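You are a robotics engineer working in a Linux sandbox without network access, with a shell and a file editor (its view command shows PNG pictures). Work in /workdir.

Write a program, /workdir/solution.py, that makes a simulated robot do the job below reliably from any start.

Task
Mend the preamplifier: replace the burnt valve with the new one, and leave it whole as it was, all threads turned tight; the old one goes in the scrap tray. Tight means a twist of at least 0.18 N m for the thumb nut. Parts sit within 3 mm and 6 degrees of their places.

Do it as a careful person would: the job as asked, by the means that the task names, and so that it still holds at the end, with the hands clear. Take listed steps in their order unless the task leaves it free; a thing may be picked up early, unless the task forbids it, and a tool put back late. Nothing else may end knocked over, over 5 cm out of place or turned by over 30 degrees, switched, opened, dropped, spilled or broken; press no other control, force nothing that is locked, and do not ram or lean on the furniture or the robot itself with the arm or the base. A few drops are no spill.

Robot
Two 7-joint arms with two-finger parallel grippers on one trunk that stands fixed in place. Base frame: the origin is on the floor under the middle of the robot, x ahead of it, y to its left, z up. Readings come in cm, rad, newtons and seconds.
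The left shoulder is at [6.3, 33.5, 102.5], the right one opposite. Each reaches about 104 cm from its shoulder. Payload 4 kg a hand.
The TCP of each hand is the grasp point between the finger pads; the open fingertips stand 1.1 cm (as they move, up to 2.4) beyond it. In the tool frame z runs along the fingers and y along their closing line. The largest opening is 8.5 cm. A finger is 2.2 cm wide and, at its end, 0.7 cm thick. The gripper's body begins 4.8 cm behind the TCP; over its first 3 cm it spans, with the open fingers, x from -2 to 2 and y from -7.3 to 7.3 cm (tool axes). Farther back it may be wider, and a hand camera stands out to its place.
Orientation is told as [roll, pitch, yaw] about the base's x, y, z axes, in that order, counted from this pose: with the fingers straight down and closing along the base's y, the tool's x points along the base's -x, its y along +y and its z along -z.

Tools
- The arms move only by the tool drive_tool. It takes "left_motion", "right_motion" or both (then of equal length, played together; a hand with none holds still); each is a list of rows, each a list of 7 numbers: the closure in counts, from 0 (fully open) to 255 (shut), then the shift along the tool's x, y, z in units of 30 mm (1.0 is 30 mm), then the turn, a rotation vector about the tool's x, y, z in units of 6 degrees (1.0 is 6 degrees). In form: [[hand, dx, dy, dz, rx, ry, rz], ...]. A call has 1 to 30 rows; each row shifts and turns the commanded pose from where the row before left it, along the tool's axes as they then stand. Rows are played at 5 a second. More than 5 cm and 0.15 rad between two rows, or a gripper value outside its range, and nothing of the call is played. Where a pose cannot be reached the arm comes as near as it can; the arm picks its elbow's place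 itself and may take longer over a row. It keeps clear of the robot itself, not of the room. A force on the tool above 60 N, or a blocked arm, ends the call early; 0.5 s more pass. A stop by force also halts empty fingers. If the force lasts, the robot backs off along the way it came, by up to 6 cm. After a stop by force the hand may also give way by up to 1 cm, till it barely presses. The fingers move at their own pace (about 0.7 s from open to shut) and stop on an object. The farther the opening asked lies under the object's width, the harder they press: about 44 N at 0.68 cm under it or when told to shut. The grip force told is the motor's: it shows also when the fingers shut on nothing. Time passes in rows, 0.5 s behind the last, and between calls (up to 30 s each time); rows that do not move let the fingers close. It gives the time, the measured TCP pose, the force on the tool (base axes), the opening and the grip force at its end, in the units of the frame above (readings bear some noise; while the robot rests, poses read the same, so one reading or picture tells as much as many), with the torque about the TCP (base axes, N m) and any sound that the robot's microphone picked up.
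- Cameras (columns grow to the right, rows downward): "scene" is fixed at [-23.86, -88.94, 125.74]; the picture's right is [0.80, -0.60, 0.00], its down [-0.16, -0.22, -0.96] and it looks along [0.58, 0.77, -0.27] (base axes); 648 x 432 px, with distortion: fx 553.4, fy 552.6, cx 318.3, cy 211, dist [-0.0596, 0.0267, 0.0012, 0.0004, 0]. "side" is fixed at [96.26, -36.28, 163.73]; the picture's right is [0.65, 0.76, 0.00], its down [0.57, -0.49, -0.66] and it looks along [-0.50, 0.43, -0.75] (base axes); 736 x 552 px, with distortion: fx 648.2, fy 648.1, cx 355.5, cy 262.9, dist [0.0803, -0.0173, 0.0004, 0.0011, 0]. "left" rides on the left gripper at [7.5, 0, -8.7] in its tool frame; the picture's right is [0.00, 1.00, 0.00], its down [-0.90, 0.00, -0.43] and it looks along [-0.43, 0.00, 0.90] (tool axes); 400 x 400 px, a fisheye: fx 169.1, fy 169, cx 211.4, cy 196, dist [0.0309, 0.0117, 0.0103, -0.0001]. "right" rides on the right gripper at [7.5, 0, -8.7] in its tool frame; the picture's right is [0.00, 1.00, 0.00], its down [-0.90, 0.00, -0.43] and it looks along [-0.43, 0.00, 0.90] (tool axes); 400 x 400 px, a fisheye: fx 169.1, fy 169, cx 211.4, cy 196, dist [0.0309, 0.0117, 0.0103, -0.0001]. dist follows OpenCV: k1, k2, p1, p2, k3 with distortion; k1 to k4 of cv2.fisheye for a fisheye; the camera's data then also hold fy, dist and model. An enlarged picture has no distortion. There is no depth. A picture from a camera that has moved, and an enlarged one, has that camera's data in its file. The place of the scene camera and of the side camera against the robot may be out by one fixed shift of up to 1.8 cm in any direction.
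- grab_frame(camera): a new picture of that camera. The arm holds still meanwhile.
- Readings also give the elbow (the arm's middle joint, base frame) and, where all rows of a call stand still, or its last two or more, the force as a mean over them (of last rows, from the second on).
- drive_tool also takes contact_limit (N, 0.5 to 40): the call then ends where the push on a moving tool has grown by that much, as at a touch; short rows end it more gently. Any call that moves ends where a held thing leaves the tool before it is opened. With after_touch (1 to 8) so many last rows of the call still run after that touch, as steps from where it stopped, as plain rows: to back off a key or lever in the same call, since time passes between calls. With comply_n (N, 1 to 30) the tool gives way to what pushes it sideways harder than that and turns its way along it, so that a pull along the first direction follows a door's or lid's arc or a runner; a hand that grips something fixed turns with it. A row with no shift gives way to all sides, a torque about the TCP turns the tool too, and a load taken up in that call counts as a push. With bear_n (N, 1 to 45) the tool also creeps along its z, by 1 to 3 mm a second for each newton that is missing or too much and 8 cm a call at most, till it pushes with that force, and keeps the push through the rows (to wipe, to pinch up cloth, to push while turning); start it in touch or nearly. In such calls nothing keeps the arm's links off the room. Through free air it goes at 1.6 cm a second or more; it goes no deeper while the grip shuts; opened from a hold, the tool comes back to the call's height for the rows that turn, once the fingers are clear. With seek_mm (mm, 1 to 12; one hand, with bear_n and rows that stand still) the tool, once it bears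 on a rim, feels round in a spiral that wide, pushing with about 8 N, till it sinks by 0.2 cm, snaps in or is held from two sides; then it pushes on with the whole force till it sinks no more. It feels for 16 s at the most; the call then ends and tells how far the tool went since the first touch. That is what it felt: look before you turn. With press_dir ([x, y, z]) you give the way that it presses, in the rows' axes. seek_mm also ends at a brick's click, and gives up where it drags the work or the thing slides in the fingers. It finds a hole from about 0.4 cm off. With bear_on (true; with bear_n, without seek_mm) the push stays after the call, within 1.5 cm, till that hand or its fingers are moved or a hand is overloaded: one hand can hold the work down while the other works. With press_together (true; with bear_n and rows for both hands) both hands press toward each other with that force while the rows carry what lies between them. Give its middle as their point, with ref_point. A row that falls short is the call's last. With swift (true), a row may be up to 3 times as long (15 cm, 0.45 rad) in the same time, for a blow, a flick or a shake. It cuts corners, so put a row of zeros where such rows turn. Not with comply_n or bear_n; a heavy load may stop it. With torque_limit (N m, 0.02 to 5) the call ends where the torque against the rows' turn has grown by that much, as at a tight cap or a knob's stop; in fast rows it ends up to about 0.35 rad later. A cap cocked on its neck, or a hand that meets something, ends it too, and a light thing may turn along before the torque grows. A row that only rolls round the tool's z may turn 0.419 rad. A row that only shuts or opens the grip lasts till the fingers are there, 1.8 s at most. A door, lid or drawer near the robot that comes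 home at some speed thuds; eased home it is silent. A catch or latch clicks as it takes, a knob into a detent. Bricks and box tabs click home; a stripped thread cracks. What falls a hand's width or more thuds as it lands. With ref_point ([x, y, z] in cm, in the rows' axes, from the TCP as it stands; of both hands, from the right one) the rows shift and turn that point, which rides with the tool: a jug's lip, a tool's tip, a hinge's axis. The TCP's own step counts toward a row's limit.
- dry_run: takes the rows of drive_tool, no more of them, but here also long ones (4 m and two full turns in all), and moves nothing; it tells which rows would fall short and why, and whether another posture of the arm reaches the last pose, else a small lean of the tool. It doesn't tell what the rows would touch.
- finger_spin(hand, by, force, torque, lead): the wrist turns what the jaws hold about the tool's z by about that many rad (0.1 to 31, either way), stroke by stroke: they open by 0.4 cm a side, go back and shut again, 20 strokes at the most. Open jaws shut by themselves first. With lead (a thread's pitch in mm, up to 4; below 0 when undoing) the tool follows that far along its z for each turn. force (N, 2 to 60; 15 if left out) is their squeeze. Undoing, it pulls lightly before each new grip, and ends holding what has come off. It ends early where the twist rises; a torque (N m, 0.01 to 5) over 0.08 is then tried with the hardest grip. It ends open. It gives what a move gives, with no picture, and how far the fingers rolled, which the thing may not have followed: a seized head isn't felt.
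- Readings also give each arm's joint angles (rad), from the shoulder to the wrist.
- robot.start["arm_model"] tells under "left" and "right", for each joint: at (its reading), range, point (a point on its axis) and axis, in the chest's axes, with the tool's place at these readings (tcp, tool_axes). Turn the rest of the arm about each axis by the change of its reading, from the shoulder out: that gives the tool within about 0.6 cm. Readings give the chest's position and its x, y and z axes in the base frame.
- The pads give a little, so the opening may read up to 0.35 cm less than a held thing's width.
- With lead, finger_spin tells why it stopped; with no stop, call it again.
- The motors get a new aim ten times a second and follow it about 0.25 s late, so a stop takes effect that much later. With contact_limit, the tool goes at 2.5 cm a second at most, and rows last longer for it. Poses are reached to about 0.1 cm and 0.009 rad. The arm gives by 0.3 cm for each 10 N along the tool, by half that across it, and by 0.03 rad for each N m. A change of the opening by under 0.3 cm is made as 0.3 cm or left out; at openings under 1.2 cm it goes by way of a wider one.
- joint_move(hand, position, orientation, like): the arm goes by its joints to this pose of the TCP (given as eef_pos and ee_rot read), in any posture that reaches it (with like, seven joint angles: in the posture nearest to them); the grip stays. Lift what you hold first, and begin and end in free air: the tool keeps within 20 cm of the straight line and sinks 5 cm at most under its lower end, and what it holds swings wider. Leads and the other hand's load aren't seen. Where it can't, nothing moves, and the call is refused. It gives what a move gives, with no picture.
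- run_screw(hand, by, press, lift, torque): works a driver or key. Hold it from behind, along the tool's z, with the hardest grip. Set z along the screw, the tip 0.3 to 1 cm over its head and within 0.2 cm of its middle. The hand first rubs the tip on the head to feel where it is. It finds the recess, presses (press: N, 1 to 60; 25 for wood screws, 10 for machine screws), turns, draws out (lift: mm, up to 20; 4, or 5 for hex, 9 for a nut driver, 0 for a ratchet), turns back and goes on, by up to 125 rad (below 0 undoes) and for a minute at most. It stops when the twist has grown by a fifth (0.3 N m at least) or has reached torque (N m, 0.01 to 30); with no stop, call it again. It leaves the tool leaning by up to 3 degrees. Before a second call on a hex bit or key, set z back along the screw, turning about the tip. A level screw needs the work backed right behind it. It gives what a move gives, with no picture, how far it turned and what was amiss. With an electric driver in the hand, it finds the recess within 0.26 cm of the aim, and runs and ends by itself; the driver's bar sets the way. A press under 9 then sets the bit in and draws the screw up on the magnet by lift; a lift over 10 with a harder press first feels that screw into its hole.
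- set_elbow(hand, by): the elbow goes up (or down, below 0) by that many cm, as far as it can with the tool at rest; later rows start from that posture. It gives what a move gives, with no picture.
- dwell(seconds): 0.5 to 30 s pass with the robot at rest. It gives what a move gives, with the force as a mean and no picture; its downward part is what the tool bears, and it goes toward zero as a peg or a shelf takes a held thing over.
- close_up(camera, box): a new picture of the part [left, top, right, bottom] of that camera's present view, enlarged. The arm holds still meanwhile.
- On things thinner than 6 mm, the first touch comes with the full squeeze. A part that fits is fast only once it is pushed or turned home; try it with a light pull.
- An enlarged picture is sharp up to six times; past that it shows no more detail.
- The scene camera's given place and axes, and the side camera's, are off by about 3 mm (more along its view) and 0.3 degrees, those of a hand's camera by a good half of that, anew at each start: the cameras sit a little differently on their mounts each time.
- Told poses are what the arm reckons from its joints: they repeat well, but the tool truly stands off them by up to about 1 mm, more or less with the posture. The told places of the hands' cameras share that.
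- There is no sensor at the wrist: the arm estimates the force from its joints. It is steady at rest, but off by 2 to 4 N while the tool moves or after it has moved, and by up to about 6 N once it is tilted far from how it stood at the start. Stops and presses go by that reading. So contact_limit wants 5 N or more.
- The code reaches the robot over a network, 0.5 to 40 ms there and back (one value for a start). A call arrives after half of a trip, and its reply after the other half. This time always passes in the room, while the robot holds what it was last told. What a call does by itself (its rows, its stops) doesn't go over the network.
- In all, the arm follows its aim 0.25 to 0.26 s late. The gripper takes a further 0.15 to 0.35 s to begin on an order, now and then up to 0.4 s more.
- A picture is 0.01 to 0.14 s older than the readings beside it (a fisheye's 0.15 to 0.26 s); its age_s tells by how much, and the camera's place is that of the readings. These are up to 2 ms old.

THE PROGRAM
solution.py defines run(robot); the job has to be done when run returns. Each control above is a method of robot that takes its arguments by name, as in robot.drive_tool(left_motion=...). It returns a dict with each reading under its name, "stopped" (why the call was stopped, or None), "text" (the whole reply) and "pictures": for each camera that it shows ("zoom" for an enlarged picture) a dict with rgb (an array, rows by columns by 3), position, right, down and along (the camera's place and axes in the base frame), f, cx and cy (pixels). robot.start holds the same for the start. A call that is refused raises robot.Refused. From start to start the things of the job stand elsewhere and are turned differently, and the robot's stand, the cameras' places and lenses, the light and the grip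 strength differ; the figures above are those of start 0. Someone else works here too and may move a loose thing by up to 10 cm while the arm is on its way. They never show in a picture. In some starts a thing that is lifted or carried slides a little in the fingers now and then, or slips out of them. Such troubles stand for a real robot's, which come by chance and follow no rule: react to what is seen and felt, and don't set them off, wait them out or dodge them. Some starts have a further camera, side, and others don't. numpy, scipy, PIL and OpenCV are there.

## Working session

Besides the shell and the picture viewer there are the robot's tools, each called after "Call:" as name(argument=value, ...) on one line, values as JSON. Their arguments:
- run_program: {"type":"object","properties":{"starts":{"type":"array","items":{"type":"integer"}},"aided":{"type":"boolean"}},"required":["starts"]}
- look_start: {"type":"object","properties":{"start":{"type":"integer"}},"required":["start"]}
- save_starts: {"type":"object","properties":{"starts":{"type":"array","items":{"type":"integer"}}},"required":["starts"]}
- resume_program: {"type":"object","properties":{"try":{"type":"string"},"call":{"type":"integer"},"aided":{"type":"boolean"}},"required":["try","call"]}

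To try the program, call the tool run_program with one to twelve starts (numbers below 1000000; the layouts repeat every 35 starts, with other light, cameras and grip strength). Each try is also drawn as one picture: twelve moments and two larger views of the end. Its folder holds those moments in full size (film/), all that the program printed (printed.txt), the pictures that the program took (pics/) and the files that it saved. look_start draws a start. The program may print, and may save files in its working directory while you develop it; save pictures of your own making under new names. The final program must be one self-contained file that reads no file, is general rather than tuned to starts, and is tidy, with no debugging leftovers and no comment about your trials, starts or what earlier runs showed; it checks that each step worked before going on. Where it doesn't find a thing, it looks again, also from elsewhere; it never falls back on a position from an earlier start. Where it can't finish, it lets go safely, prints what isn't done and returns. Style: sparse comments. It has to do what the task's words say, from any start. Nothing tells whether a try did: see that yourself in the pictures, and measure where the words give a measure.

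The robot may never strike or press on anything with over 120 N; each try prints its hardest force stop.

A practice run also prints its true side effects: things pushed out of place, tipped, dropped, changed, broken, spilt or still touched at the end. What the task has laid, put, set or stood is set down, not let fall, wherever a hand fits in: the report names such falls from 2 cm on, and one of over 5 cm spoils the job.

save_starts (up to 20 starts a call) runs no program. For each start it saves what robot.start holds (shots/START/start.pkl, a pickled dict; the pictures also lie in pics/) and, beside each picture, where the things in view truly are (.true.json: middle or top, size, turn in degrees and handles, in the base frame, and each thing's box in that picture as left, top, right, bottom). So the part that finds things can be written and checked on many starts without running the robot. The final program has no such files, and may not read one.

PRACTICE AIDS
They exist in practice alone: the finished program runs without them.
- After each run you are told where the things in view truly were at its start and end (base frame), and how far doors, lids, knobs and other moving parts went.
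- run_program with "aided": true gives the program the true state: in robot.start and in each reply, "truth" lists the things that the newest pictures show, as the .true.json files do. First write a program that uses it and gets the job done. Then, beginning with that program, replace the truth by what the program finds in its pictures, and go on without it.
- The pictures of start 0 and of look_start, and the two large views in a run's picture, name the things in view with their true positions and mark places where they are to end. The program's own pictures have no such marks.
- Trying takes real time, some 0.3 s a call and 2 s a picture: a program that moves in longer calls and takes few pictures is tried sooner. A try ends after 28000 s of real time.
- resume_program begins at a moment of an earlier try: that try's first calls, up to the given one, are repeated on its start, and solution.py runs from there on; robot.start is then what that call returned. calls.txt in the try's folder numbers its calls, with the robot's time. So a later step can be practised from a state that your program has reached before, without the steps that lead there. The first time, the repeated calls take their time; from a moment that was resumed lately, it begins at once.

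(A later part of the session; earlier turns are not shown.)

View /workdir/v/m.png

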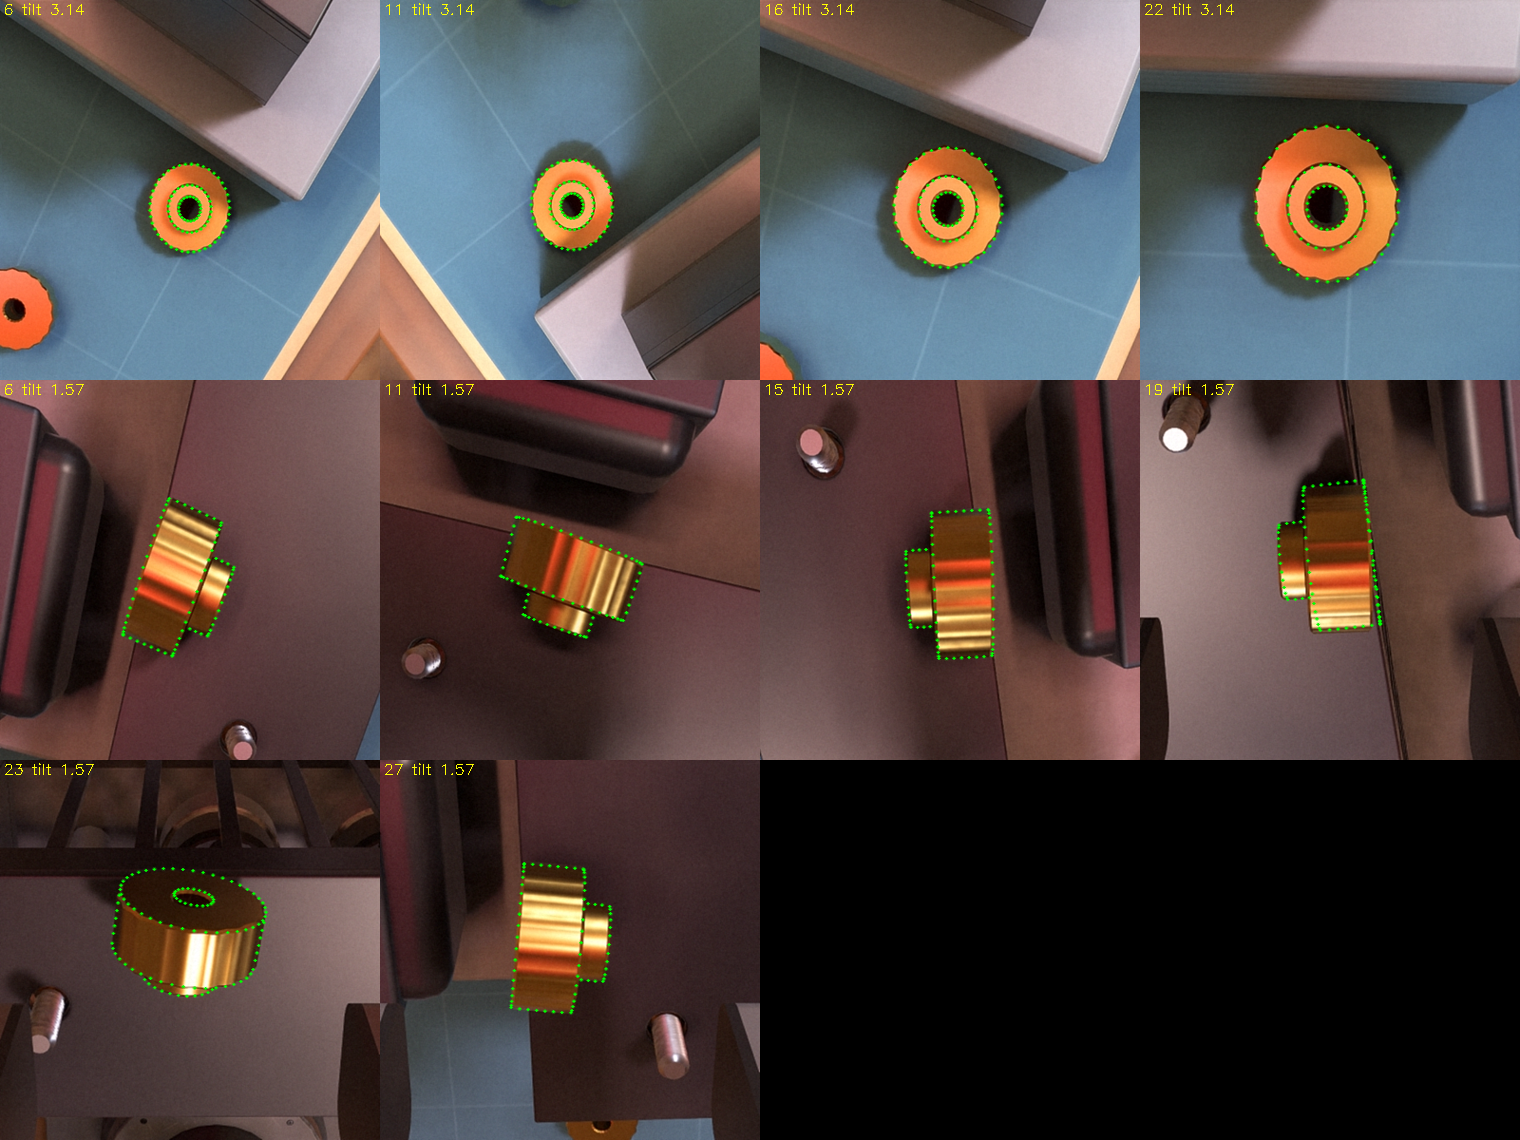

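```bash
cd /workdir && ls && wc -l src/* && cat src/10_base.py src/20_view.py src/30_shapes.py src/35_fit.py
```

```text
__pycache__
build.sh
dev
dev_list.py
dev_mont.py
exp.sh
pics
runs
shots
solution.py
src
src_v1
src_v2
start0
v
   87 src/10_base.py
   74 src/20_view.py
  112 src/30_shapes.py
   82 src/35_fit.py
  181 src/40_arm.py
   26 src/45_board.py
  301 src/50_bench.py
  323 src/60_job.py
 1186 total
"""Replace the preamplifier's burnt valve. Lengths are in cm, angles in rad, poses are 4x4 matrices."""
import functools
import itertools

import cv2
import numpy as np
from scipy.ndimage import maximum_filter
from scipy.optimize import least_squares
from scipy.spatial.transform import Rotation

# The amplifier's frame lies on the mat midway between the studs: x to the right, y away from the robot.
# A part's frame lies at the middle of its top.
STUD_X, SOCKET_X, BOARD_Y = 8.2, (-4.5, 0.0, 4.5), 1.9
DECK_TOP, SOCKET_TOP, VALVE_TOP, BAR_TOP, CAGE_TOP, STUD_TOP, NUT_TOP = 4.0, 5.3, 12.0, 12.5, 12.95, 14.4, 14.55
PITCH, THREAD, TIGHT = 0.1, 0.6, 0.5
UPPER_ARM, FOREARM, HAND_LENGTH, FULL_OPENING = 42.1, 31.45, 30.95, 8.53

CAMERA_AXES = ('right', 'down', 'along')
HEADINGS = np.radians(np.arange(0, 360, 30))
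UP = np.array([0.0, 0.0, 1.0])
DOWN = np.diag([-1.0, 1.0, -1.0])


class Trouble(Exception):
    """A step did not work."""


def turn(vector):
    return cv2.Rodrigues(np.asarray(vector, float))[0]


def turn_of(R):
    return Rotation.from_matrix(R).as_rotvec()


def pose(p=(0, 0, 0), R=None):
    T = np.eye(4)
    T[:3, 3] = p
    if R is not None:
        T[:3, :3] = R
    return T


def shift(x=0.0, y=0.0, z=0.0):
    return pose((x, y, z))


def yawed(angle):
    return pose(R=turn(UP * angle))


def pitched(angle):
    return pose(R=turn((0, angle, 0)))


def yaw_of(T):
    return np.arctan2(T[1, 0] - T[0, 1], T[0, 0] + T[1, 1])


def apply(T, points):
    return np.asarray(points, float) @ T[:3, :3].T + T[:3, 3]


def gap(A, B):
    """Distance and angle between two poses."""
    return np.linalg.norm(A[:3, 3] - B[:3, 3]), np.linalg.norm(turn_of(A[:3, :3].T @ B[:3, :3]))


def lifted(T, height):
    return shift(z=height) @ T


def level(T):
    return pose(T[:3, 3]) @ yawed(yaw_of(T))


def hand(heading, lean=0.0):
    """A downward tool with its camera toward `heading` and its wrist leaning the other way."""
    return yawed(heading) @ pose(R=np.diag([1.0, -1.0, -1.0])) @ pitched(lean)


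def block(xs, ys, zs):
    return np.array(list(itertools.product(xs, ys, zs)), float)


inv = np.linalg.inv


class View:
    """A picture with its camera; `error` is the camera's shift and turn on its mount."""

    def __init__(self, picture, error=np.zeros(6), cover=()):
        self.picture, self.rgb, self.cover = picture, picture['rgb'], list(cover)
        axes = np.array([picture[k] for k in CAMERA_AXES], float)
        self.eye = picture['position'] + error[:3] @ axes
        self.axes = turn(error[3:]) @ axes
        self.tensors, self.clear = {}, None

    def project(self, points):
        pic = self.picture
        d = (points - self.eye) @ self.axes.T
        side = np.hypot(d[..., 0], d[..., 1]) + 1e-9
        if pic.get('model') == 'fisheye':
            angle = np.arctan2(side, d[..., 2])
            radius = angle * np.polyval([*pic['dist'][::-1], 1], np.minimum(angle, 1.4) ** 2)
        else:
            radius = side / np.maximum(d[..., 2], 1e-3)
            if 'dist' in pic:
                radius = radius * np.polyval([*pic['dist'][1::-1], 1], np.minimum(radius, 1.5) ** 2)
        return d[..., :2] * (radius / side)[..., None] * (pic['f'], pic.get('fy', pic['f'])) + (pic['cx'], pic['cy'])

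    @staticmethod
    def sample(image, pixels):
        return cv2.remap(image, pixels.astype(np.float32), None, cv2.INTER_LINEAR)

    def mask(self):
        """1 where the picture shows the room, 0 where the hand is in the way."""
        if self.clear is None:
            self.clear = np.ones(self.rgb.shape[:2], np.float32)
            for corners in self.cover:
                hull = cv2.convexHull(np.clip(self.project(corners), -2e4, 2e4).astype(np.int32))
                cv2.fillConvexPoly(self.clear, hull, 0)
        return self.clear

    def colours(self, points):
        """Colours at an (n, m, 3) array of points, and whether these are in sight."""
        pixels = self.project(points)
        return self.sample(self.rgb.astype(np.float32), pixels), self.sample(self.mask(), pixels) > 0.9

    def edge_strength(self, pixels, along, blur):
        """Contrast of edges that run in the given directions at the given pixels."""
        if blur not in self.tensors:
            r, g, b = np.log(cv2.GaussianBlur(self.rgb.astype(np.float32), (0, 0), blur) + 20).transpose(2, 0, 1)
            channels = np.dstack([(r + g + b) / 3, 0.8 * (r - b), 0.8 * (r - g)])
            gx, gy = (cv2.Scharr(channels, -1, *d, scale=2.5 * blur / 32) for d in ((1, 0), (0, 1)))
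            tensor = np.dstack([(gx * gx).sum(2), (gx * gy).sum(2), (gy * gy).sum(2)])
            self.tensors[blur] = tensor * self.mask()[..., None]
        xx, xy, yy = self.sample(self.tensors[blur], pixels).transpose(2, 0, 1)
        tx, ty = (along / (np.linalg.norm(along, axis=-1, keepdims=True) + 1e-9)).transpose(2, 0, 1)
        lengthwise = np.maximum(xx * tx * tx + 2 * xy * tx * ty + yy * ty * ty, 0)
        return np.maximum(np.sqrt(np.maximum(xx + yy - lengthwise, 0)) - np.sqrt(lengthwise), 0)


def blueness(rgb):
    r, g, b = np.moveaxis(rgb, -1, 0)
    return np.clip((np.minimum(g, b) - r) / (g + 15) / 0.08, 0, 1) * (b < 1.7 * g)


def redness(rgb):
    r, g, b = np.moveaxis(rgb, -1, 0)
    return np.clip(((r - np.maximum(g, b)) / (r + 15) - 0.5) / 0.12, 0, 1) * (g < 1.3 * b + 5)


def brassiness(rgb):
    r, g, b = np.moveaxis(rgb, -1, 0)
    return np.clip(((r - b) / (r + 15) - 0.35) / 0.2, 0, 1) * (g - b > 0.12 * (r - b))


def plane(frame, xs, ys, z=0.0):
    return apply(frame, np.stack([*np.meshgrid(xs, ys), np.full((len(ys), len(xs)), z)], -1))



# An outline is an array of edge points, each with the edge's direction, as seen from `eye` in the thing's frame.
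def ring(radius, z=0.0, x=0.0, y=0.0, facing=None):
    angles = np.linspace(0, 2 * np.pi, int(14 + 22 * radius), endpoint=False)
    out = np.column_stack([np.cos(angles), np.sin(angles), 0 * angles])
    edges = np.stack([(x, y, z) + radius * out, np.cross(UP, out)], 1)
    return edges if facing is None else edges[((facing - edges[:, 0]) * out).sum(1) > 0]


def line(a, b, spacing=0.5):
    a, b = np.array(a, float), np.array(b, float)
    length = np.linalg.norm(b - a)
    points = np.linspace(a, b, int(length / spacing) + 3)[1:-1]
    return np.stack([points, np.broadcast_to((b - a) / length, points.shape)], 1)


def rectangle(width, depth, z=0.0, y=0.0, spacing=0.5, corner=0.0):
    w, d, c = width / 2, depth / 2, corner
    return np.vstack([line((c - w, y + s * d, z), (w - c, y + s * d, z), spacing) for s in (-1, 1)]
                     + [line((s * w, y + c - d, z), (s * w, y + d - c, z), spacing / 2) for s in (-1, 1)])


def flanks(eye, radius, low, high):
    """The two sides of an upright cylinder."""
    distance = np.hypot(*eye[:2])
    if distance < 1.5 * radius:
        return np.zeros((0, 2, 3))
    angles = np.arctan2(eye[1], eye[0]) + np.array([-1, 1]) * np.arccos(radius / distance)
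    feet = radius * np.column_stack([np.cos(angles), np.sin(angles)])
    return np.vstack([line((*foot, low), (*foot, high), 0.2) for foot in feet])


def dome(eye, radius, z):
    """The skyline of the upper half of a ball."""
    sight = eye - z * UP
    distance = np.linalg.norm(sight)
    R = Rotation.align_vectors([sight], [UP])[0].as_matrix()
    edges = ring(radius * np.sqrt(1 - (radius / distance) ** 2), radius ** 2 / distance) @ R.T
    edges[:, 0] += z * UP
    return edges[edges[:, 0, 2] > z]


def cylinder(eye, radius, low, high):
    rims = [ring(radius, z, facing=None if whole else eye) for z, whole in ((high, eye[2] > high), (low, eye[2] < low))]
    return np.vstack([*rims, flanks(eye, radius, low, high)])


def nut_outline(eye):
    if eye[2] > np.hypot(*eye[:2]):
        return np.vstack([ring(1.285, -0.03), ring(0.35, -0.04), ring(1.3, -1.1, facing=eye)[::2]])
    collar = behind(lambda eye: cylinder(eye, 0.68, -1.6, -1.1), [((-1.2, -1.2, -1.1), (1.2, 1.2, 0))])(eye)
    holes = [ring(0.35, z) for z, in_sight in ((0, eye[2] > 3), (-1.6, eye[2] < -4)) if in_sight]
    return np.vstack([cylinder(eye, 1.285, -1.08, -0.03), collar, *holes])


def cage_outline(eye):
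    return np.vstack([rectangle(21, 5.6), ring(0.4, x=-STUD_X), ring(0.4, x=STUD_X)])


def bar_outline(eye):
    return np.vstack([rectangle(19, 3.4)] + [ring(1.08, x=x)[::2] for x in SOCKET_X])


def valve_outline(eye):
    return np.vstack([dome(eye, 1.41, -1.2), flanks(eye, 1.39, -5.1, -1.2)[::2],
                      ring(1.55, -5.12, facing=eye), ring(1.55, -6.47, facing=eye), flanks(eye, 1.55, -6.47, -5.12)])


def burnt_outline(eye):
    return np.vstack([valve_outline(eye), ring(1.4, -1.96, facing=eye)])


def socket_outline(eye):
    return np.vstack([ring(radius) for radius in (1.68, 1.04, 0.68, 0.46)])


def stud_outline(eye):
    return np.vstack([ring(0.2), ring(0.3, -0.1, facing=-eye), flanks(eye, 0.3, -1.3, -0.1)])


def tray_outline(eye):
    return np.vstack([rectangle(11.5, 8.5, corner=0.7), rectangle(10.9, 7.9, corner=0.7)])


def chassis_outline(eye):
    return np.vstack([rectangle(23.9, 14.9, DECK_TOP, 2.47, 0.8, 0.3)] + [ring(1.18, 9.0, x, 6.9)[::2] for x in (3.0, 7.5)])


def moved(outline, T):
    """The outline of a thing that stands at T."""
    def placed(eye):
        edges = outline(apply(inv(T), eye)) @ T[:3, :3].T
        edges[:, 0] += T[:3, 3]
        return edges
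    return placed


def joined(*outlines):
    return lambda eye: np.vstack([outline(eye) for outline in outlines])


def behind(outline, boxes):
    """What is left of an outline behind boxes, each given by its lowest and highest corner."""
    def visible(eye):
        edges = outline(eye)
        for corners in boxes:
            crossings = (np.array(corners)[:, None] - eye) / (edges[:, 0] - eye + 1e-9)
            enter, leave = crossings.min(0).max(1), crossings.max(0).min(1)
            edges = edges[enter > np.minimum(leave, 0.97)]
        return edges
    return visible


def nudged(T, x):
    return T @ pose(x[:3], turn(x[3:]))


def trace(view, outline, T):
    """Pixels of an outline, its normals there, and how they move along these as the pose changes."""
    points, tangents = outline(apply(inv(T), view.eye)).transpose(1, 0, 2)
    steps = [tangents, *np.eye(3), *(np.cross(axis, points) for axis in np.eye(3))]
    pixels = view.project(apply(T, points))
    motion = (view.project(apply(T, np.array([points + 1e-3 * step for step in steps]))) - pixels) / 1e-3
    normals = motion[0, :, ::-1] * (1, -1) / (np.linalg.norm(motion[0], axis=1, keepdims=True) + 1e-9)
    return pixels, normals, (motion[1:] * normals).sum(2).T


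def nearest_edges(view, pixels, normals, reach):
    """Offset and strength of the best edge across each outline point."""
    offsets = np.linspace(-reach, reach, 25)
    along = np.repeat(normals[:, None, ::-1] * (1, -1), len(offsets), 1)
    strength = view.edge_strength(pixels[:, None] + offsets[:, None] * normals[:, None], along, 1 + reach // 8)
    before, here, after = strength[:, :-2], strength[:, 1:-1], strength[:, 2:]
    merit = np.log1p(here / 0.03) * (here > before) * (here >= after) * np.exp(-(offsets[1:-1] / reach) ** 2)
    at = np.arange(len(pixels)), merit.argmax(1)
    between = (after - before)[at] / (2 * (2 * here - before - after)[at] + 1e-9)
    return offsets[at[1] + 1] + np.clip(between, -1, 1) * reach / 12, here[at] * (merit[at] > 0)


def refine(view, outline, T, slack, reach, x):
    """Pull an outline onto the picture's edges; `slack` is how well T is known, in its own axes.

    Gives the pose and the share of the outline that lies on edges."""
    prior = np.diag(1 / np.maximum(slack, 1e-6) ** 2)
    for reach in (reach, 0.7 * reach, 4.0, 3.0, 3.0, 3.0):
        pixels, normals, motion = trace(view, outline, nudged(T, x))
        seen = view.sample(view.mask(), pixels[None])[0] > 0.9
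        if seen.mean() < 0.25:
            return T, 0.0
        miss, strength = nearest_edges(view, pixels[seen], normals[seen], reach)
        firm, motion, step = np.clip(strength / 0.05 - 0.2, 0, 1), motion[seen], np.zeros(6)
        variance = 1 + 0.03 ** 2 * (motion[:, :2] ** 2).sum(1).mean()
        for _ in range(4):
            weight = firm * 20 / seen.sum() / variance / (1 + ((miss - motion @ step) / (0.3 * reach)) ** 2)
            step = np.linalg.solve(motion.T * weight @ motion + prior, motion.T * weight @ miss - prior @ x)
        x = x + step
    return nudged(T, x), np.sum(firm / (1 + ((miss - motion @ step) / 2) ** 4)) / max(seen.sum(), 0.6 * len(seen))


def search(view, outline, T, span, count):
    """The best matches on a grid of poses within `span` of T, and the grid's step in pixels."""
    extent = np.multiply(span, np.sqrt((trace(view, outline, T)[2] ** 2).mean(0)))
    step = 3.0
    while np.prod(2 * np.round(extent / step) + 1) > 40000:
        step *= 1.15
    sizes = 2 * np.round(extent / step).astype(int) + 1
    ticks = [np.linspace(-s, s, n) if n > 1 else [0.0] for s, n in zip(span, sizes)]
    shifts, turns = (np.array(list(itertools.product(*part))) for part in (ticks[:3], ticks[3:]))
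    scores = np.zeros((len(shifts), len(turns)))
    for k, vector in enumerate(turns):
        edges = moved(outline, pose(R=turn(vector)))(apply(inv(T), view.eye))
        points, tangents = edges[np.linspace(0, len(edges) - 1, 70).astype(int)].transpose(1, 0, 2)
        for part in np.array_split(np.arange(len(shifts)), len(shifts) // 5000 + 1):
            pixels, ahead = (view.project(apply(T, p + shifts[part, None])) for p in (points, points + 0.01 * tangents))
            strength = view.edge_strength(pixels, ahead - pixels, round(0.5 * step, 1))
            scores[part, k] = np.log1p(np.minimum(strength, 0.4) / 0.03).mean(1)
    peaks = scores * (scores == maximum_filter(scores.reshape(sizes), 3).reshape(scores.shape))
    best = zip(*np.unravel_index(np.argsort(-peaks, axis=None)[:count], peaks.shape))
    return [np.r_[shifts[i], turns[k]] for i, k in best if peaks[i, k] > 0], step


def matches(view, outline, T, span, slack=None, count=4):
    """Fitted poses within `span` of T with their shares, the best first."""
    slack = np.array(span if slack is None else slack, float)
    starts, step = search(view, outline, T, span, count)
    fits = [refine(view, outline, T, slack, max(5.0, 1.5 * step), x) for x in [np.zeros(6), *starts]]

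    def merit(fit):
        change = inv(T) @ fit[0]
        surprise = np.sum((np.r_[change[:3, 3], turn_of(change[:3, :3])] / np.maximum(slack, 1e-3)) ** 2)
        return fit[1] - min(0.02 * surprise, 0.15)

    return sorted(fits, key=merit, reverse=True)
```

```bash
cd /workdir && cat src/40_arm.py src/45_board.py
```

```text
def finger_length(width):
    return np.sqrt(5.7 ** 2 - (width / 2 - 0.63) ** 2) - 3.33


def hand_blocks(width):
    """Corners of the pads, the links and the palm in the tool's frame."""
    inner, tip = width / 2, finger_length(width)
    pad = block((-1.15, 1.15), (inner, inner + 0.8), (tip - 3.8, tip))
    link = np.vstack([block((-1.4, 1.4), (inner + 0.6, inner + 1.6), [tip - 2.0]),
                      block((-2.0, 2.0), (min(inner, 1.3), inner + 3.3), [-4.8])])[[0, 4, 1, 5, 2, 6, 3, 7]]
    return [pad, link, pad * (1, -1, 1), link * (1, -1, 1), block((-3.8, 2.0), (-6, 6), (-8, -5.3))]


@functools.cache
def hand_points(width):
    """Points all over the hand, with its camera, its rear box and the wrist."""
    blocks = hand_blocks(width)[:4] + [block((-6.2, 9.3), (-2, 2), (-12, -7.2)), block((4, 8.5), (-4.7, 4.7), (-17, -13.5)),
                                       block((-1.8, 1.8), (-6.4, 6.4), (-8, -5.3))]
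    blocks += [block((-r, r), (-r, r), (z - 4, z)) for r, z in ((4.2, -8), (4.8, -14), (5.4, -20), (6, -26))]
    mixes = [np.column_stack([1 - t, t]) for t in (np.linspace(0, 1, n) for n in (9, 4, 3))]
    return np.vstack([np.einsum('ia,jb,kc,abcd->ijkd', *mixes, b.reshape(2, 2, 2, 3)).reshape(-1, 3) for b in blocks])


class Arm:
    def __init__(self, robot, readings, side):
        self.robot, self.readings, self.side = robot, readings, side
        chest = pose(readings['chest position'], np.transpose(readings['chest axes']))
        model = readings['arm_model'][side]
        self.shoulder = apply(chest, model['point'][1])
        self.signs = np.resize([-np.sign(model['axis'][0][2]), 1], 7)
        self.closure, self.load, self.error, self.calibrated, self.still = 0, None, np.zeros(6), False, True
        self.lens = readings['pictures'][side]
        self.mount = inv(self.pose) @ pose(self.lens['position'], np.transpose([self.lens[k] for k in CAMERA_AXES]))

    def read(self, name):
        return np.array(self.readings[f'{self.side}_{name}'])

    @property
    def pose(self):
        return pose(self.read('eef_pos'), Rotation.from_euler('xyz', self.read('ee_rot')).as_matrix() @ DOWN)

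    @property
    def width(self):
        return float(self.read('gripper_width'))

    @property
    def lost_load(self):
        return self.load is not None and self.width < self.load.size[1] - 0.6

    def call(self, control, **arguments):
        if 'camera' in arguments and not self.still:
            self.call('dwell', seconds=0.5)
        self.still = control == 'dwell' or 'camera' in arguments
        try:
            reply = getattr(self.robot, control)(**arguments)
        except self.robot.Refused as refusal:
            raise Trouble(f'{control} was refused: {refusal}') from None
        self.readings.update(reply)
        return reply

    def posture(self, T):
        """The wrist's distance from the shoulder and the joint angles, with the elbow straight up."""
        way = apply(T, (0, 0, -HAND_LENGTH)) - self.shoulder
        reach, azimuth = np.linalg.norm(way), np.arctan2(way[1], way[0])
        cosine = (UPPER_ARM ** 2 + reach ** 2 - FOREARM ** 2) / (2 * UPPER_ARM * reach)
        slant = np.arccos(way[2] / reach) - np.arccos(np.clip(cosine, -1, 1))
        upper = np.array([np.sin(slant) * np.cos(azimuth), np.sin(slant) * np.sin(azimuth), np.cos(slant)])
        fore = way - UPPER_ARM * upper
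        fore /= np.linalg.norm(fore)
        x, y, z = fore @ T[:3, :3]
        bend = np.arccos(np.clip(upper @ fore, -1, 1))
        return reach, self.signs * (-azimuth, slant, 0, bend, 0, np.arccos(z), np.arctan2(-y, x))

    def strain(self, T):
        reach, q = self.posture(T)
        if reach > 73.0 or abs(q[6]) > 2.7 or q[5] > 1.95 or q[3] > 2.45:
            return np.inf
        return 0.15 * max(reach - 68, 0) ** 2 + max(abs(q[6]) - 1.6, 0) + 10 * max(0.3 - q[1], 0)

    def within_reach(self, T, reach=69.0):
        way = apply(T, (0, 0, -HAND_LENGTH)) - self.shoulder
        excess = 1 - np.sqrt(max(reach ** 2 - way[2] ** 2, 0)) / np.hypot(*way[:2])
        return shift(*(-max(excess, 0) * way[:2])) @ T

    def outward(self, point):
        way = point - self.shoulder
        return np.arctan2(way[1], way[0])

    def rows(self, T, step):
        """Rows of a straight move that rolls the last joint the way it can go."""
        here = self.pose
        D = here[:3, :3].T @ T[:3, :3]
        roll = yaw_of(D)
        if abs(roll) > 0.3:
            needed = self.signs[6] * (self.posture(T)[1][6] - self.read('joint angles')[6])
            roll += 2 * np.pi * round((needed - roll) / (2 * np.pi))
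        swing, way = turn_of(D @ turn(-UP * roll)), (T - here)[:3, 3]
        n = int(max(1, np.ceil(np.linalg.norm(way) / step), np.ceil((abs(roll) + np.linalg.norm(swing)) / 0.14)))
        axes = [here[:3, :3] @ turn(swing * i / n) @ turn(UP * roll * i / n) for i in range(n + 1)]
        return [[*(way @ a / n / 3), *np.degrees(turn_of(a.T @ b)) / 6] for a, b in zip(axes, axes[1:])]

    def drive(self, rows, **options):
        rows = [[self.closure, *map(float, row)] for row in rows]
        for first in range(0, len(rows), 30):
            reply = self.call('drive_tool', **{f'{self.side}_motion': rows[first:first + 30]}, **options)
            if self.lost_load:
                raise Trouble(f'the {self.load.name} left the fingers')
            if reply['stopped']:
                break
        return reply

    def at(self, T, distance=0.4, angle=0.04):
        return all(np.less(gap(self.pose, T), (distance, angle)))

    def go(self, T, step=None):
        for _ in range(2):
            if not self.at(T, 0.03, 0.003):
                stopped = self.drive(self.rows(T, step or (2.0 if self.load else 3.5)))['stopped']
                if stopped:
                    raise Trouble(stopped)
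            if self.at(T):
                return
        raise Trouble(f'the {self.side} hand falls short')

    def settle(self, T):
        """Work the play out of the last millimetre."""
        for _ in range(3):
            if self.at(T, 0.05, 0.006):
                break
            self.drive([0.6 * np.array(row) for row in self.rows(T, 1.0)])

    def feel(self, T, step=0.2, limit=6.0):
        """Move toward T; tells whether a touch ended the move."""
        return bool(self.drive(self.rows(T, step), contact_limit=limit)['stopped'])

    def ease(self, T):
        """Go to T where something might be in the way."""
        for _ in range(3):
            before = self.pose
            if not self.feel(T, 0.5, 8.0) or self.at(T, 0.15):
                return self.go(T)
            if self.at(before):
                break
        raise Trouble(f'something is in the way of the {self.side} hand')

    def press(self, force, **options):
        return self.drive([[0] * 6] * 10, bear_n=force, press_dir=(-UP @ self.pose[:3, :3]).tolist(), **options)

    def swing(self, T):
        """Go to T by the joints, into the plain posture."""
        self.call('joint_move', hand=self.side, position=T[:3, 3].tolist(), like=self.posture(T)[1].tolist(),
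                  orientation=Rotation.from_matrix(T[:3, :3] @ DOWN).as_euler('xyz').tolist())

    def jaws(self, width):
        self.closure = int(np.clip(255 * (1 - width / FULL_OPENING), 0, 255))
        self.drive([[0] * 6])

    def view(self, picture, of_load=False):
        blocks = hand_blocks(self.width)
        if self.load and not of_load:
            blocks.append(apply(self.load.in_hand, self.load.corners))
        return View(picture, self.error, [apply(self.pose, corners) for corners in blocks])

    def look(self, camera=None):
        picture = self.call('grab_frame', camera=camera or self.side)['pictures'][camera or self.side]
        return View(picture) if camera else self.view(picture)

    def close_up(self, outline, T, margin=1.0, of_load=False):
        """An enlarged picture of an outline at T, with a margin in cm."""
        camera = self.pose @ self.mount
        whole = View({**self.lens, 'position': camera[:3, 3], **dict(zip(CAMERA_AXES, camera[:3, :3].T))})
        points = apply(T, outline(apply(inv(T), whole.eye))[:, 0])
        pixels = whole.project(points[:, None] + apply(pose(R=T[:3, :3]), margin * block((-1, 1), (-1, 1), [0])))
        size = self.lens['rgb'].shape[0]
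        low, high = np.clip([pixels.min((0, 1)), pixels.max((0, 1))], 0, size)
        half = np.clip((high - low).max() / 2, size / 12, 0.38 * size)
        middle = np.clip((low + high) / 2, half, size - half)
        box = np.round([*(middle - half), *(middle + half)]).astype(int).tolist()
        return self.view(self.call('close_up', camera=self.side, box=box)['pictures']['zoom'], of_load)


def board_guesses(views):
    """Poses of the amplifier's frame at which the pictures show a blue mat with a gap in its middle."""
    xs, ys = np.arange(-20.0, 120), np.arange(-110.0, 110)
    grid = plane(np.eye(4), np.arange(-45.0, 46), np.arange(-45.0, 46))
    guesses = []
    for height in range(68, 88, 3):
        blue, red, seen = np.zeros((3, len(ys), len(xs)), np.float32)
        for view in views:
            rgb, visible = view.colours(plane(np.eye(4), xs, ys, height))
            visible &= rgb.max(-1) > 12
            blue, red, seen = blue + blueness(rgb) * visible, red + redness(rgb) * visible, seen + visible
        blue, red = blue / (seen + 0.3), red / (seen + 0.3)
        for yaw in np.radians(np.arange(-180, 180, 4)):
            u, v, _ = np.moveaxis(apply(inv(shift(y=BOARD_Y)) @ yawed(-yaw), grid), -1, 0)
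            inside = np.minimum(33 - abs(u), 9 - abs(v))
            mat = 1.0 * ((inside > 0) & (abs(u) > 13)) - 0.8 * ((inside < -1) & (inside > -5)) - 0.5 * (
                (abs(u) < 10) & (abs(v) < 6))
            tray = 1.0 * ((inside > 0) & (u > 18))
            score = sum(cv2.filter2D(image, -1, kernel, borderType=cv2.BORDER_CONSTANT)
                        for image, kernel in ((blue, mat), (red, tray)))
            score *= np.add.outer(ys * np.cos(yaw), -xs * np.sin(yaw)) > 0
            row, column = np.unravel_index(score.argmax(), score.shape)
            guesses.append((score.max(), shift(xs[column], ys[row], height) @ yawed(yaw)))
    return [T for _, T in sorted(guesses, key=lambda guess: -guess[0])[:3]]
```

```bash
cd /workdir && cat src/50_bench.py
```

```text
class Part:
    """A loose part. `rise` is the TCP's height over its top in the grip, `home` its place in the amplifier."""

    def __init__(self, name, outline, size, rise=0.0, home=None, spots=()):
        self.name, self.outline, self.size, self.rise, self.home, self.spots = name, outline, size, rise, home, spots
        self.round = size[0] == size[1]
        self.opening = min(size[1] + (1.8 if size[1] < 5 else 3), FULL_OPENING)
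        self.corners = block((-size[0] / 2, size[0] / 2), (-size[1] / 2, size[1] / 2), (-size[2], 0))
        self.seated, self.pose, self.in_hand = home is not None, None, None

    @property
    def lying(self):
        return self.pose[2, 2] < 0.5

    def sightings(self, view, T, reach, spin, count=4):
        """Where a picture shows the part near T and at T's height: poses, shares and lines of sight."""
        frame = level(T)
        outline, span = moved(self.outline, inv(frame) @ T), np.array([reach, reach, 0, 0, 0, spin])
        for found, share in matches(view, outline, frame, span, span + (0, 0, 0.4, 0, 0, 0), count):
            ray = (found[:3, 3] - view.eye) / (found[2, 3] - view.eye[2])
            yield shift(*ray * (T - found)[2, 3]) @ found @ inv(frame) @ T, share, ray


class Bench:
    """What stands where, and the looking that keeps this up to date."""

    def __init__(self, robot):
        readings = dict(robot.start)
        self.arms = [Arm(robot, readings, side) for side in ('left', 'right')]
        self.arm = self.amp = self.board = self.burnt = None
        nut_spots = ((-19.5, 1), (-28.5, 1), (25, 7.5), (31, 7.5), (17, -4))
        self.nuts = [Part(f'{side} nut', nut_outline, (2.6, 2.6, 1.6), 1.1, shift(x, 0, NUT_TOP), nut_spots)
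                     for side, x in (('left', -STUD_X), ('right', STUD_X))]
        self.cage = Part('cage', cage_outline, (21, 5.6, 8.95), -0.35, shift(z=CAGE_TOP), ((-24, -4.3), (-24, 7)))
        self.bar = Part('clamp bar', bar_outline, (19, 3.4, 0.8), 1.7, shift(z=BAR_TOP), ((-24, 7.4), (-24, 5.4), (-24, -5)))
        self.valves = [Part('valve', valve_outline, (2.8, 2.8, 7.8), -1.6, shift(x, 0, VALVE_TOP)) for x in SOCKET_X]
        self.new = Part('new valve', valve_outline, (2.8, 2.8, 7.8), -1.6)
        self.tray = Part('tray', tray_outline, (11.5, 8.5, 3.0))
        self.parts = [*self.nuts, self.cage, self.bar, *self.valves, self.new, self.tray]

    def place_amplifier(self, T):
        self.amp = T
        for part in self.parts:
            if part.seated:
                part.pose = T @ part.home

    def stud(self, nut):
        return self.amp @ shift(nut.home[0, 3], 0, STUD_TOP)

    def amplifier_outline(self):
        boxes = [((-10.3, 5, 4), (-2.2, 9.4, 9.2)), ((1.6, 5.5, 4), (4.4, 8.3, 9)), ((6.1, 5.5, 4), (8.9, 8.3, 9)),
                 ((-8.8, -1.5, 4), (8.8, 1.5, VALVE_TOP))]
        pieces = [moved(nut_outline, nut.home) if nut.seated else moved(stud_outline, inv(self.amp) @ self.stud(nut))
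                  for nut in self.nuts]
        for cover in [part for part in (self.cage, self.bar) if part.seated][:1]:
            pieces.append(moved(cover.outline, cover.home))
            boxes.append(apply(cover.home, cover.corners)[[0, -1]] + ((-0.2,), (0.2,)))
        return joined(behind(chassis_outline, boxes), *pieces)

    def obstacles(self, but):
        """Upright boxes, each as the pose of its top and its half sizes; beside the board, room is left for others."""
        boxes = [(self.amp @ shift(x, y, z), half) for x, y, z, *half in (
            (0, 2.5, DECK_TOP, 12, 7.5), (5.25, -5.6, 3, 3.2, 0.7), (-6.25, 7.2, 9.3, 4.1, 2.2), (5.25, 6.9, 9, 3.7, 1.5),
            (-STUD_X, 0, STUD_TOP, 0.6, 0.6), (STUD_X, 0, STUD_TOP, 0.6, 0.6))]
        boxes += [(self.board @ shift(x, y, z), half) for x, y, z, *half in (
            (17.5, 6.4, 1.4, 2, 2), (0, 33.5, 7, 80, 20), (-59, 12, 30, 20, 20))]
        boxes += [(self.tray.pose @ shift(s * x, s * y), half)
                  for x, y, *half in ((5.6, 0, 0.15, 4.25), (0, 4.1, 5.75, 0.15)) for s in (-1, 1)]
        for part in self.parts:
            if part not in (but, self.tray):
                corners = apply(inv(level(part.pose)) @ part.pose, part.corners)
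                low, high = corners.min(0), corners.max(0)
                boxes.append((level(part.pose) @ shift(*(low + high)[:2] / 2, high[2]), (high - low)[:2] / 2))
        return np.array([inv(T) for T, _ in boxes]), np.array([(*half, 0) for _, half in boxes])

    @staticmethod
    def clearance(points, obstacles):
        frames, halves = obstacles
        local = points @ frames[:, :3, :3].transpose(0, 2, 1) + frames[:, None, :3, 3]
        local[..., :2] = abs(local[..., :2])
        return (local - halves[:, None]).max(2).min()

    def raised(self, T, part=None, grip=None):
        """T, lifted till the hand and its load pass over everything on the board."""
        points = hand_points(3.0)
        part = part or (self.arm and self.arm.load)
        if part:
            points = np.vstack([points, apply(part.in_hand if grip is None else inv(grip), part.corners)])
        return lifted(T, max(0, self.amp[2, 3] + NUT_TOP + 1.6 - apply(T, points)[:, 2].min()))

    def rise(self):
        self.arm.go(self.raised(self.arm.pose))

    def overhead(self, T):
        return self.arm.within_reach(lifted(T, self.amp[2, 3] + 37 - T[2, 3]))

    @staticmethod
    def rest_pose(arm):
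        place = arm.shoulder + (44, 6 * np.sign(arm.shoulder[1]), 13)
        return pose(place) @ hand(-np.sign(arm.shoulder[1]))

    def retire(self):
        if self.arm:
            self.rise()
            self.arm.go(self.overhead(self.arm.pose))
            self.arm.swing(self.rest_pose(self.arm))
            self.arm = None

    def travel(self, arm, T):
        """Take a hand to T by way of the free air over the board."""
        if arm is not self.arm:
            self.retire()
            self.arm = arm
            arm.go(self.overhead(T))
        if np.hypot(*(T - arm.pose)[:2, 3]) > 1.5 or gap(T, arm.pose)[1] > 0.12:
            self.rise()
            arm.go(self.raised(T))
        (arm.go if self.raised(T)[2, 3] < T[2, 3] + 0.5 else arm.ease)(T)

    def nearest_arm(self, point):
        return min(self.arms, key=lambda arm: (not arm.calibrated, np.linalg.norm(point - arm.shoulder)))

    @staticmethod
    def viewpoint(arm, point, height, turned=0.0, lean=0.0):
        return arm.within_reach(pose(point + UP * height) @ hand(arm.outward(point) + turned, lean))

    def camera_over(self, arm, T, point):
        """Take a hand, turned like T, to where its camera is over a point, but not past the board's left end."""
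        T = self.raised(T)
        T = shift(*(point - (T @ arm.mount)[:3, 3])[:2]) @ T
        T = shift(*self.amp[:3, 0] * max(0, -30 - (inv(self.amp) @ T)[0, 3])) @ T
        self.travel(arm, arm.within_reach(T, 72))

    def find_amplifier(self):
        """Find the board in whole pictures, then the amplifier from near by."""
        views = [arm.look() for arm in self.arms] + [self.arms[0].look('scene')]
        for arm in self.arms:
            arm.swing(self.rest_pose(arm))
        self.arm = None
        for guess in board_guesses(views):
            self.place_amplifier(guess)
            arm = self.nearest_arm(guess[:3, 3])
            self.travel(arm, self.viewpoint(arm, guess[:3, 3], 29, np.sign(-arm.shoulder[1])))
            if self.fit_amplifier((3, 3, 2, 0, 0, 0.1)):
                return
        raise Trouble('the amplifier was not found')

    def fit_amplifier(self, span):
        outline = self.amplifier_outline()
        T, share = matches(self.arm.close_up(outline, self.amp, span[0]), outline, self.amp, span)[0]
        if share > 0.55:
            self.place_amplifier(T)
        return share > 0.55

    def sight_amplifier(self):
        if not (self.fit_amplifier((1, 1, 0.01, 0, 0, 0.03)) or self.fit_amplifier((11, 11, 0.01, 0, 0, 0.5))):
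            raise Trouble('the amplifier is not in sight')

    def calibrate(self, arm):
        """Work out how the hand's camera sits on its mount, from the nuts as seen from several sides."""
        seen = []
        for turned, lean, height in ((-2.1, 0, 22), (-0.7, 0.35, 22), (0, 0, 27), (0.7, -0.35, 22), (2.1, 0, 22)):
            self.travel(arm, self.viewpoint(arm, self.amp[:3, 3], height, turned, lean))
            for k, nut in enumerate(self.nuts):
                view = arm.close_up(nut_outline, nut.pose)
                T, share, _ = next(nut.sightings(view, nut.pose, 0.9, 0))
                if share > 0.5:
                    seen.append((view.picture, k, view.project(T[:3, 3])))

        def misses(x):
            places = x[6:].reshape(2, 3)
            angles = [(View(picture, x[:6]).project(places[k]) - pixel) / picture['f'] for picture, k, pixel in seen]
            return np.r_[np.ravel(angles) / 0.0015, x[:3] / 0.15, x[3:6] / 0.0025]

        guess = np.concatenate([np.zeros(6)] + [nut.pose[:3, 3] for nut in self.nuts])
        fit = least_squares(misses, guess, loss='soft_l1', x_scale='jac')
        left, right = fit.x[6:].reshape(2, 3)
        if len(seen) < 6 or np.median(abs(fit.fun)) > 1.5 or abs(np.linalg.norm(right - left) - 2 * STUD_X) > 0.25:
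            raise Trouble('the nuts were not seen well')
        arm.error, arm.calibrated = fit.x[:6], True
        self.place_amplifier(pose((left + right) / 2 - NUT_TOP * UP) @ yawed(np.arctan2(*(right - left)[1::-1])))

    def survey(self):
        if not (self.arm and self.fit_amplifier((3, 3, 2, 0, 0, 0.1))):
            self.find_amplifier()
        middle = self.amp[:3, 3]
        for arm in sorted(self.arms, key=lambda arm: arm is not self.arm):
            if not arm.calibrated and np.hypot(*(middle - arm.shoulder)[:2]) < 84:
                self.calibrate(arm)
        self.board = self.amp
        self.new.pose, self.tray.pose = self.board @ shift(17.5, 6.4, 7.9), self.board @ shift(27.2, -1.6, 3.0)

    def sight(self, part, reach=1.0, need=0.55):
        """Look for a part near its last place; gives the line of sight if it is there."""
        view = self.arm.close_up(part.outline, part.pose, reach + 0.3)
        spin = 0 if part.round and not part.lying else reach / 10
        T, share, ray = next(part.sightings(view, part.pose, reach, spin))
        if share > need:
            part.pose = T
            return ray
        return None

    def locate(self, arm, part, grip):
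        """Look at a part from straight above and on the hand's way to it; tells whether it is near its last place."""
        before, sights = part.pose, []
        self.camera_over(arm, before @ grip, before[:3, 3])
        arm.jaws(part.opening)
        while (ray := self.sight(part)) is not None:
            if gap(before, part.pose)[0] > 0.9:
                return False
            sights.append((part.pose[:3, 3], ray))
            if len(sights) == 2:
                (first, steep), (second, slant) = sights
                climb = (first - second) @ (slant - steep) / (np.sum((slant - steep) ** 2) + 0.01)
                part.pose = shift(*climb * slant[:2], climb * (abs(climb) > 0.2)) @ part.pose
                return abs(climb) < 0.7
            self.travel(arm, lifted(part.pose @ grip, max(3.4 - part.rise, 2.5)))
        self.hunt(part)
        return False

    def resting_poses(self, part, spot):
        """Ways in which a loose part may rest near a spot, each with the turn that is to be searched."""
        tops = [0.0]
        if self.clearance(spot[None] * (1, 1, 0), self.obstacles(part)) < 6 and part is not self.tray:
            tops += [DECK_TOP] + [cover.home[2, 3] for cover in (self.cage, self.bar) if cover.seated][:1]
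        for top in tops:
            T = shift(*spot[:2], self.amp[2, 3] + top) @ yawed(yaw_of(part.pose))
            for spin in (0,) if part.round else (0.2, np.pi / 2):
                yield lifted(T, part.size[2]), spin
            if part in (self.new, self.burnt):
                yield lifted(T, 1.5) @ pitched(np.pi / 2), np.pi

    def hunt(self, part):
        """Search for a part round its last place, from several sides, and then all along the board."""
        last, obstacles = part.pose, self.obstacles(part)
        if part.seated:
            self.camera_over(self.arm, self.arm.pose, self.amp[:3, 3])
            self.sight_amplifier()
            if self.sight(part) is not None:
                return
        spots = [last[:3, 3]] * 2 + [apply(self.board, (x, -2, 0)) for x in (-28, -14, 0, 14, 28, 44)]
        for spot, turned in zip(spots, itertools.cycle((-1.0, 1.0))):
            arm = self.arm if self.arm.load else self.nearest_arm(spot)
            self.camera_over(arm, self.viewpoint(arm, spot * (1, 1, 0), self.amp[2, 3] + 20, turned), spot)
            view = arm.close_up(part.outline, shift(*spot[:2], self.amp[2, 3] + part.size[2]), 13)
            found = [sighting for T, spin in self.resting_poses(part, spot) for sighting in part.sightings(view, T, 13, spin, 8)]
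            for T, share, _ in sorted(found, key=lambda sighting: -sighting[1])[:8]:
                part.pose = T
                taken = part.round and self.clearance(apply(T, [(0, 0, -0.7 * part.size[2])]), obstacles) < 0
                if share > 0.5 and not taken and self.sight(part, need=0.65) is not None:
                    part.seated = False
                    return
            part.pose = last
        raise Trouble(f'the {part.name} was not found')

    def sight_load(self):
        """Measure how the load sits in the fingers, which may have let it slide."""
        arm, part = self.arm, self.arm.load
        outline = moved(part.outline, part.in_hand)
        view = arm.close_up(outline, arm.pose, 0.8, of_load=True)
        T, share = matches(view, outline, arm.pose, (1, 0.15, 1, 0, 0.2, 0), (0.08, 0.12, 0.4, 0.004, 0.08, 0.004))[0]
        if share > 0.45:
            part.in_hand = inv(arm.pose) @ T @ part.in_hand

    def sight_target(self, outline, T):
        """The exact place of a stud or a socket."""
        view = self.arm.close_up(outline, T, 0.5)
        found, share = matches(view, outline, T, (0.2, 0.2, 0, 0, 0, 0), (0.15, 0.15, 0.01, 0, 0, 0))[0]
        return found if share > 0.5 else T

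    def find_burnt_valve(self):
        """The burnt valve's top is milky; a sound one's is a mirror and full of contrast."""
        arm = self.nearest_arm(self.amp[:3, 3])
        for turned in (1.0, -1.0, 0.0):
            self.travel(arm, self.viewpoint(arm, self.amp[:3, 3], 21, turned * np.sign(-arm.shoulder[1])))
            self.sight_amplifier()
            view = arm.close_up(lambda eye: rectangle(12, 3, VALVE_TOP), self.amp)
            contrasts = []
            for valve in self.valves:
                disc = plane(valve.pose, *[np.linspace(-0.7, 0.7, 25)] * 2, -1.2)
                low, high = np.percentile(view.colours(disc)[0].sum(-1) + 10, (15, 85))
                contrasts.append(np.log(high / low))
            first, second, _ = np.argsort(contrasts)
            if contrasts[first] < 0.65 * contrasts[second]:
                self.burnt = self.valves[first]
                self.burnt.name, self.burnt.outline, self.new.home = 'burnt valve', burnt_outline, self.burnt.home
                return
        raise Trouble('no valve looks burnt')

    def sight_tray(self, T):
        self.camera_over(self.arm, T, self.tray.pose[:3, 3])
        if self.sight(self.tray, 2.0) is None:
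            self.hunt(self.tray)

    def tray_is_filled(self):
        self.sight_tray(self.viewpoint(self.arm, self.tray.pose[:3, 3], 15))
        view = self.arm.close_up(tray_outline, self.tray.pose)
        rgb, visible = view.colours(plane(self.tray.pose, np.linspace(-4.5, 4.5, 40), np.linspace(-3, 3, 30), -1.5))
        return redness(rgb)[visible].mean() < 0.85
```

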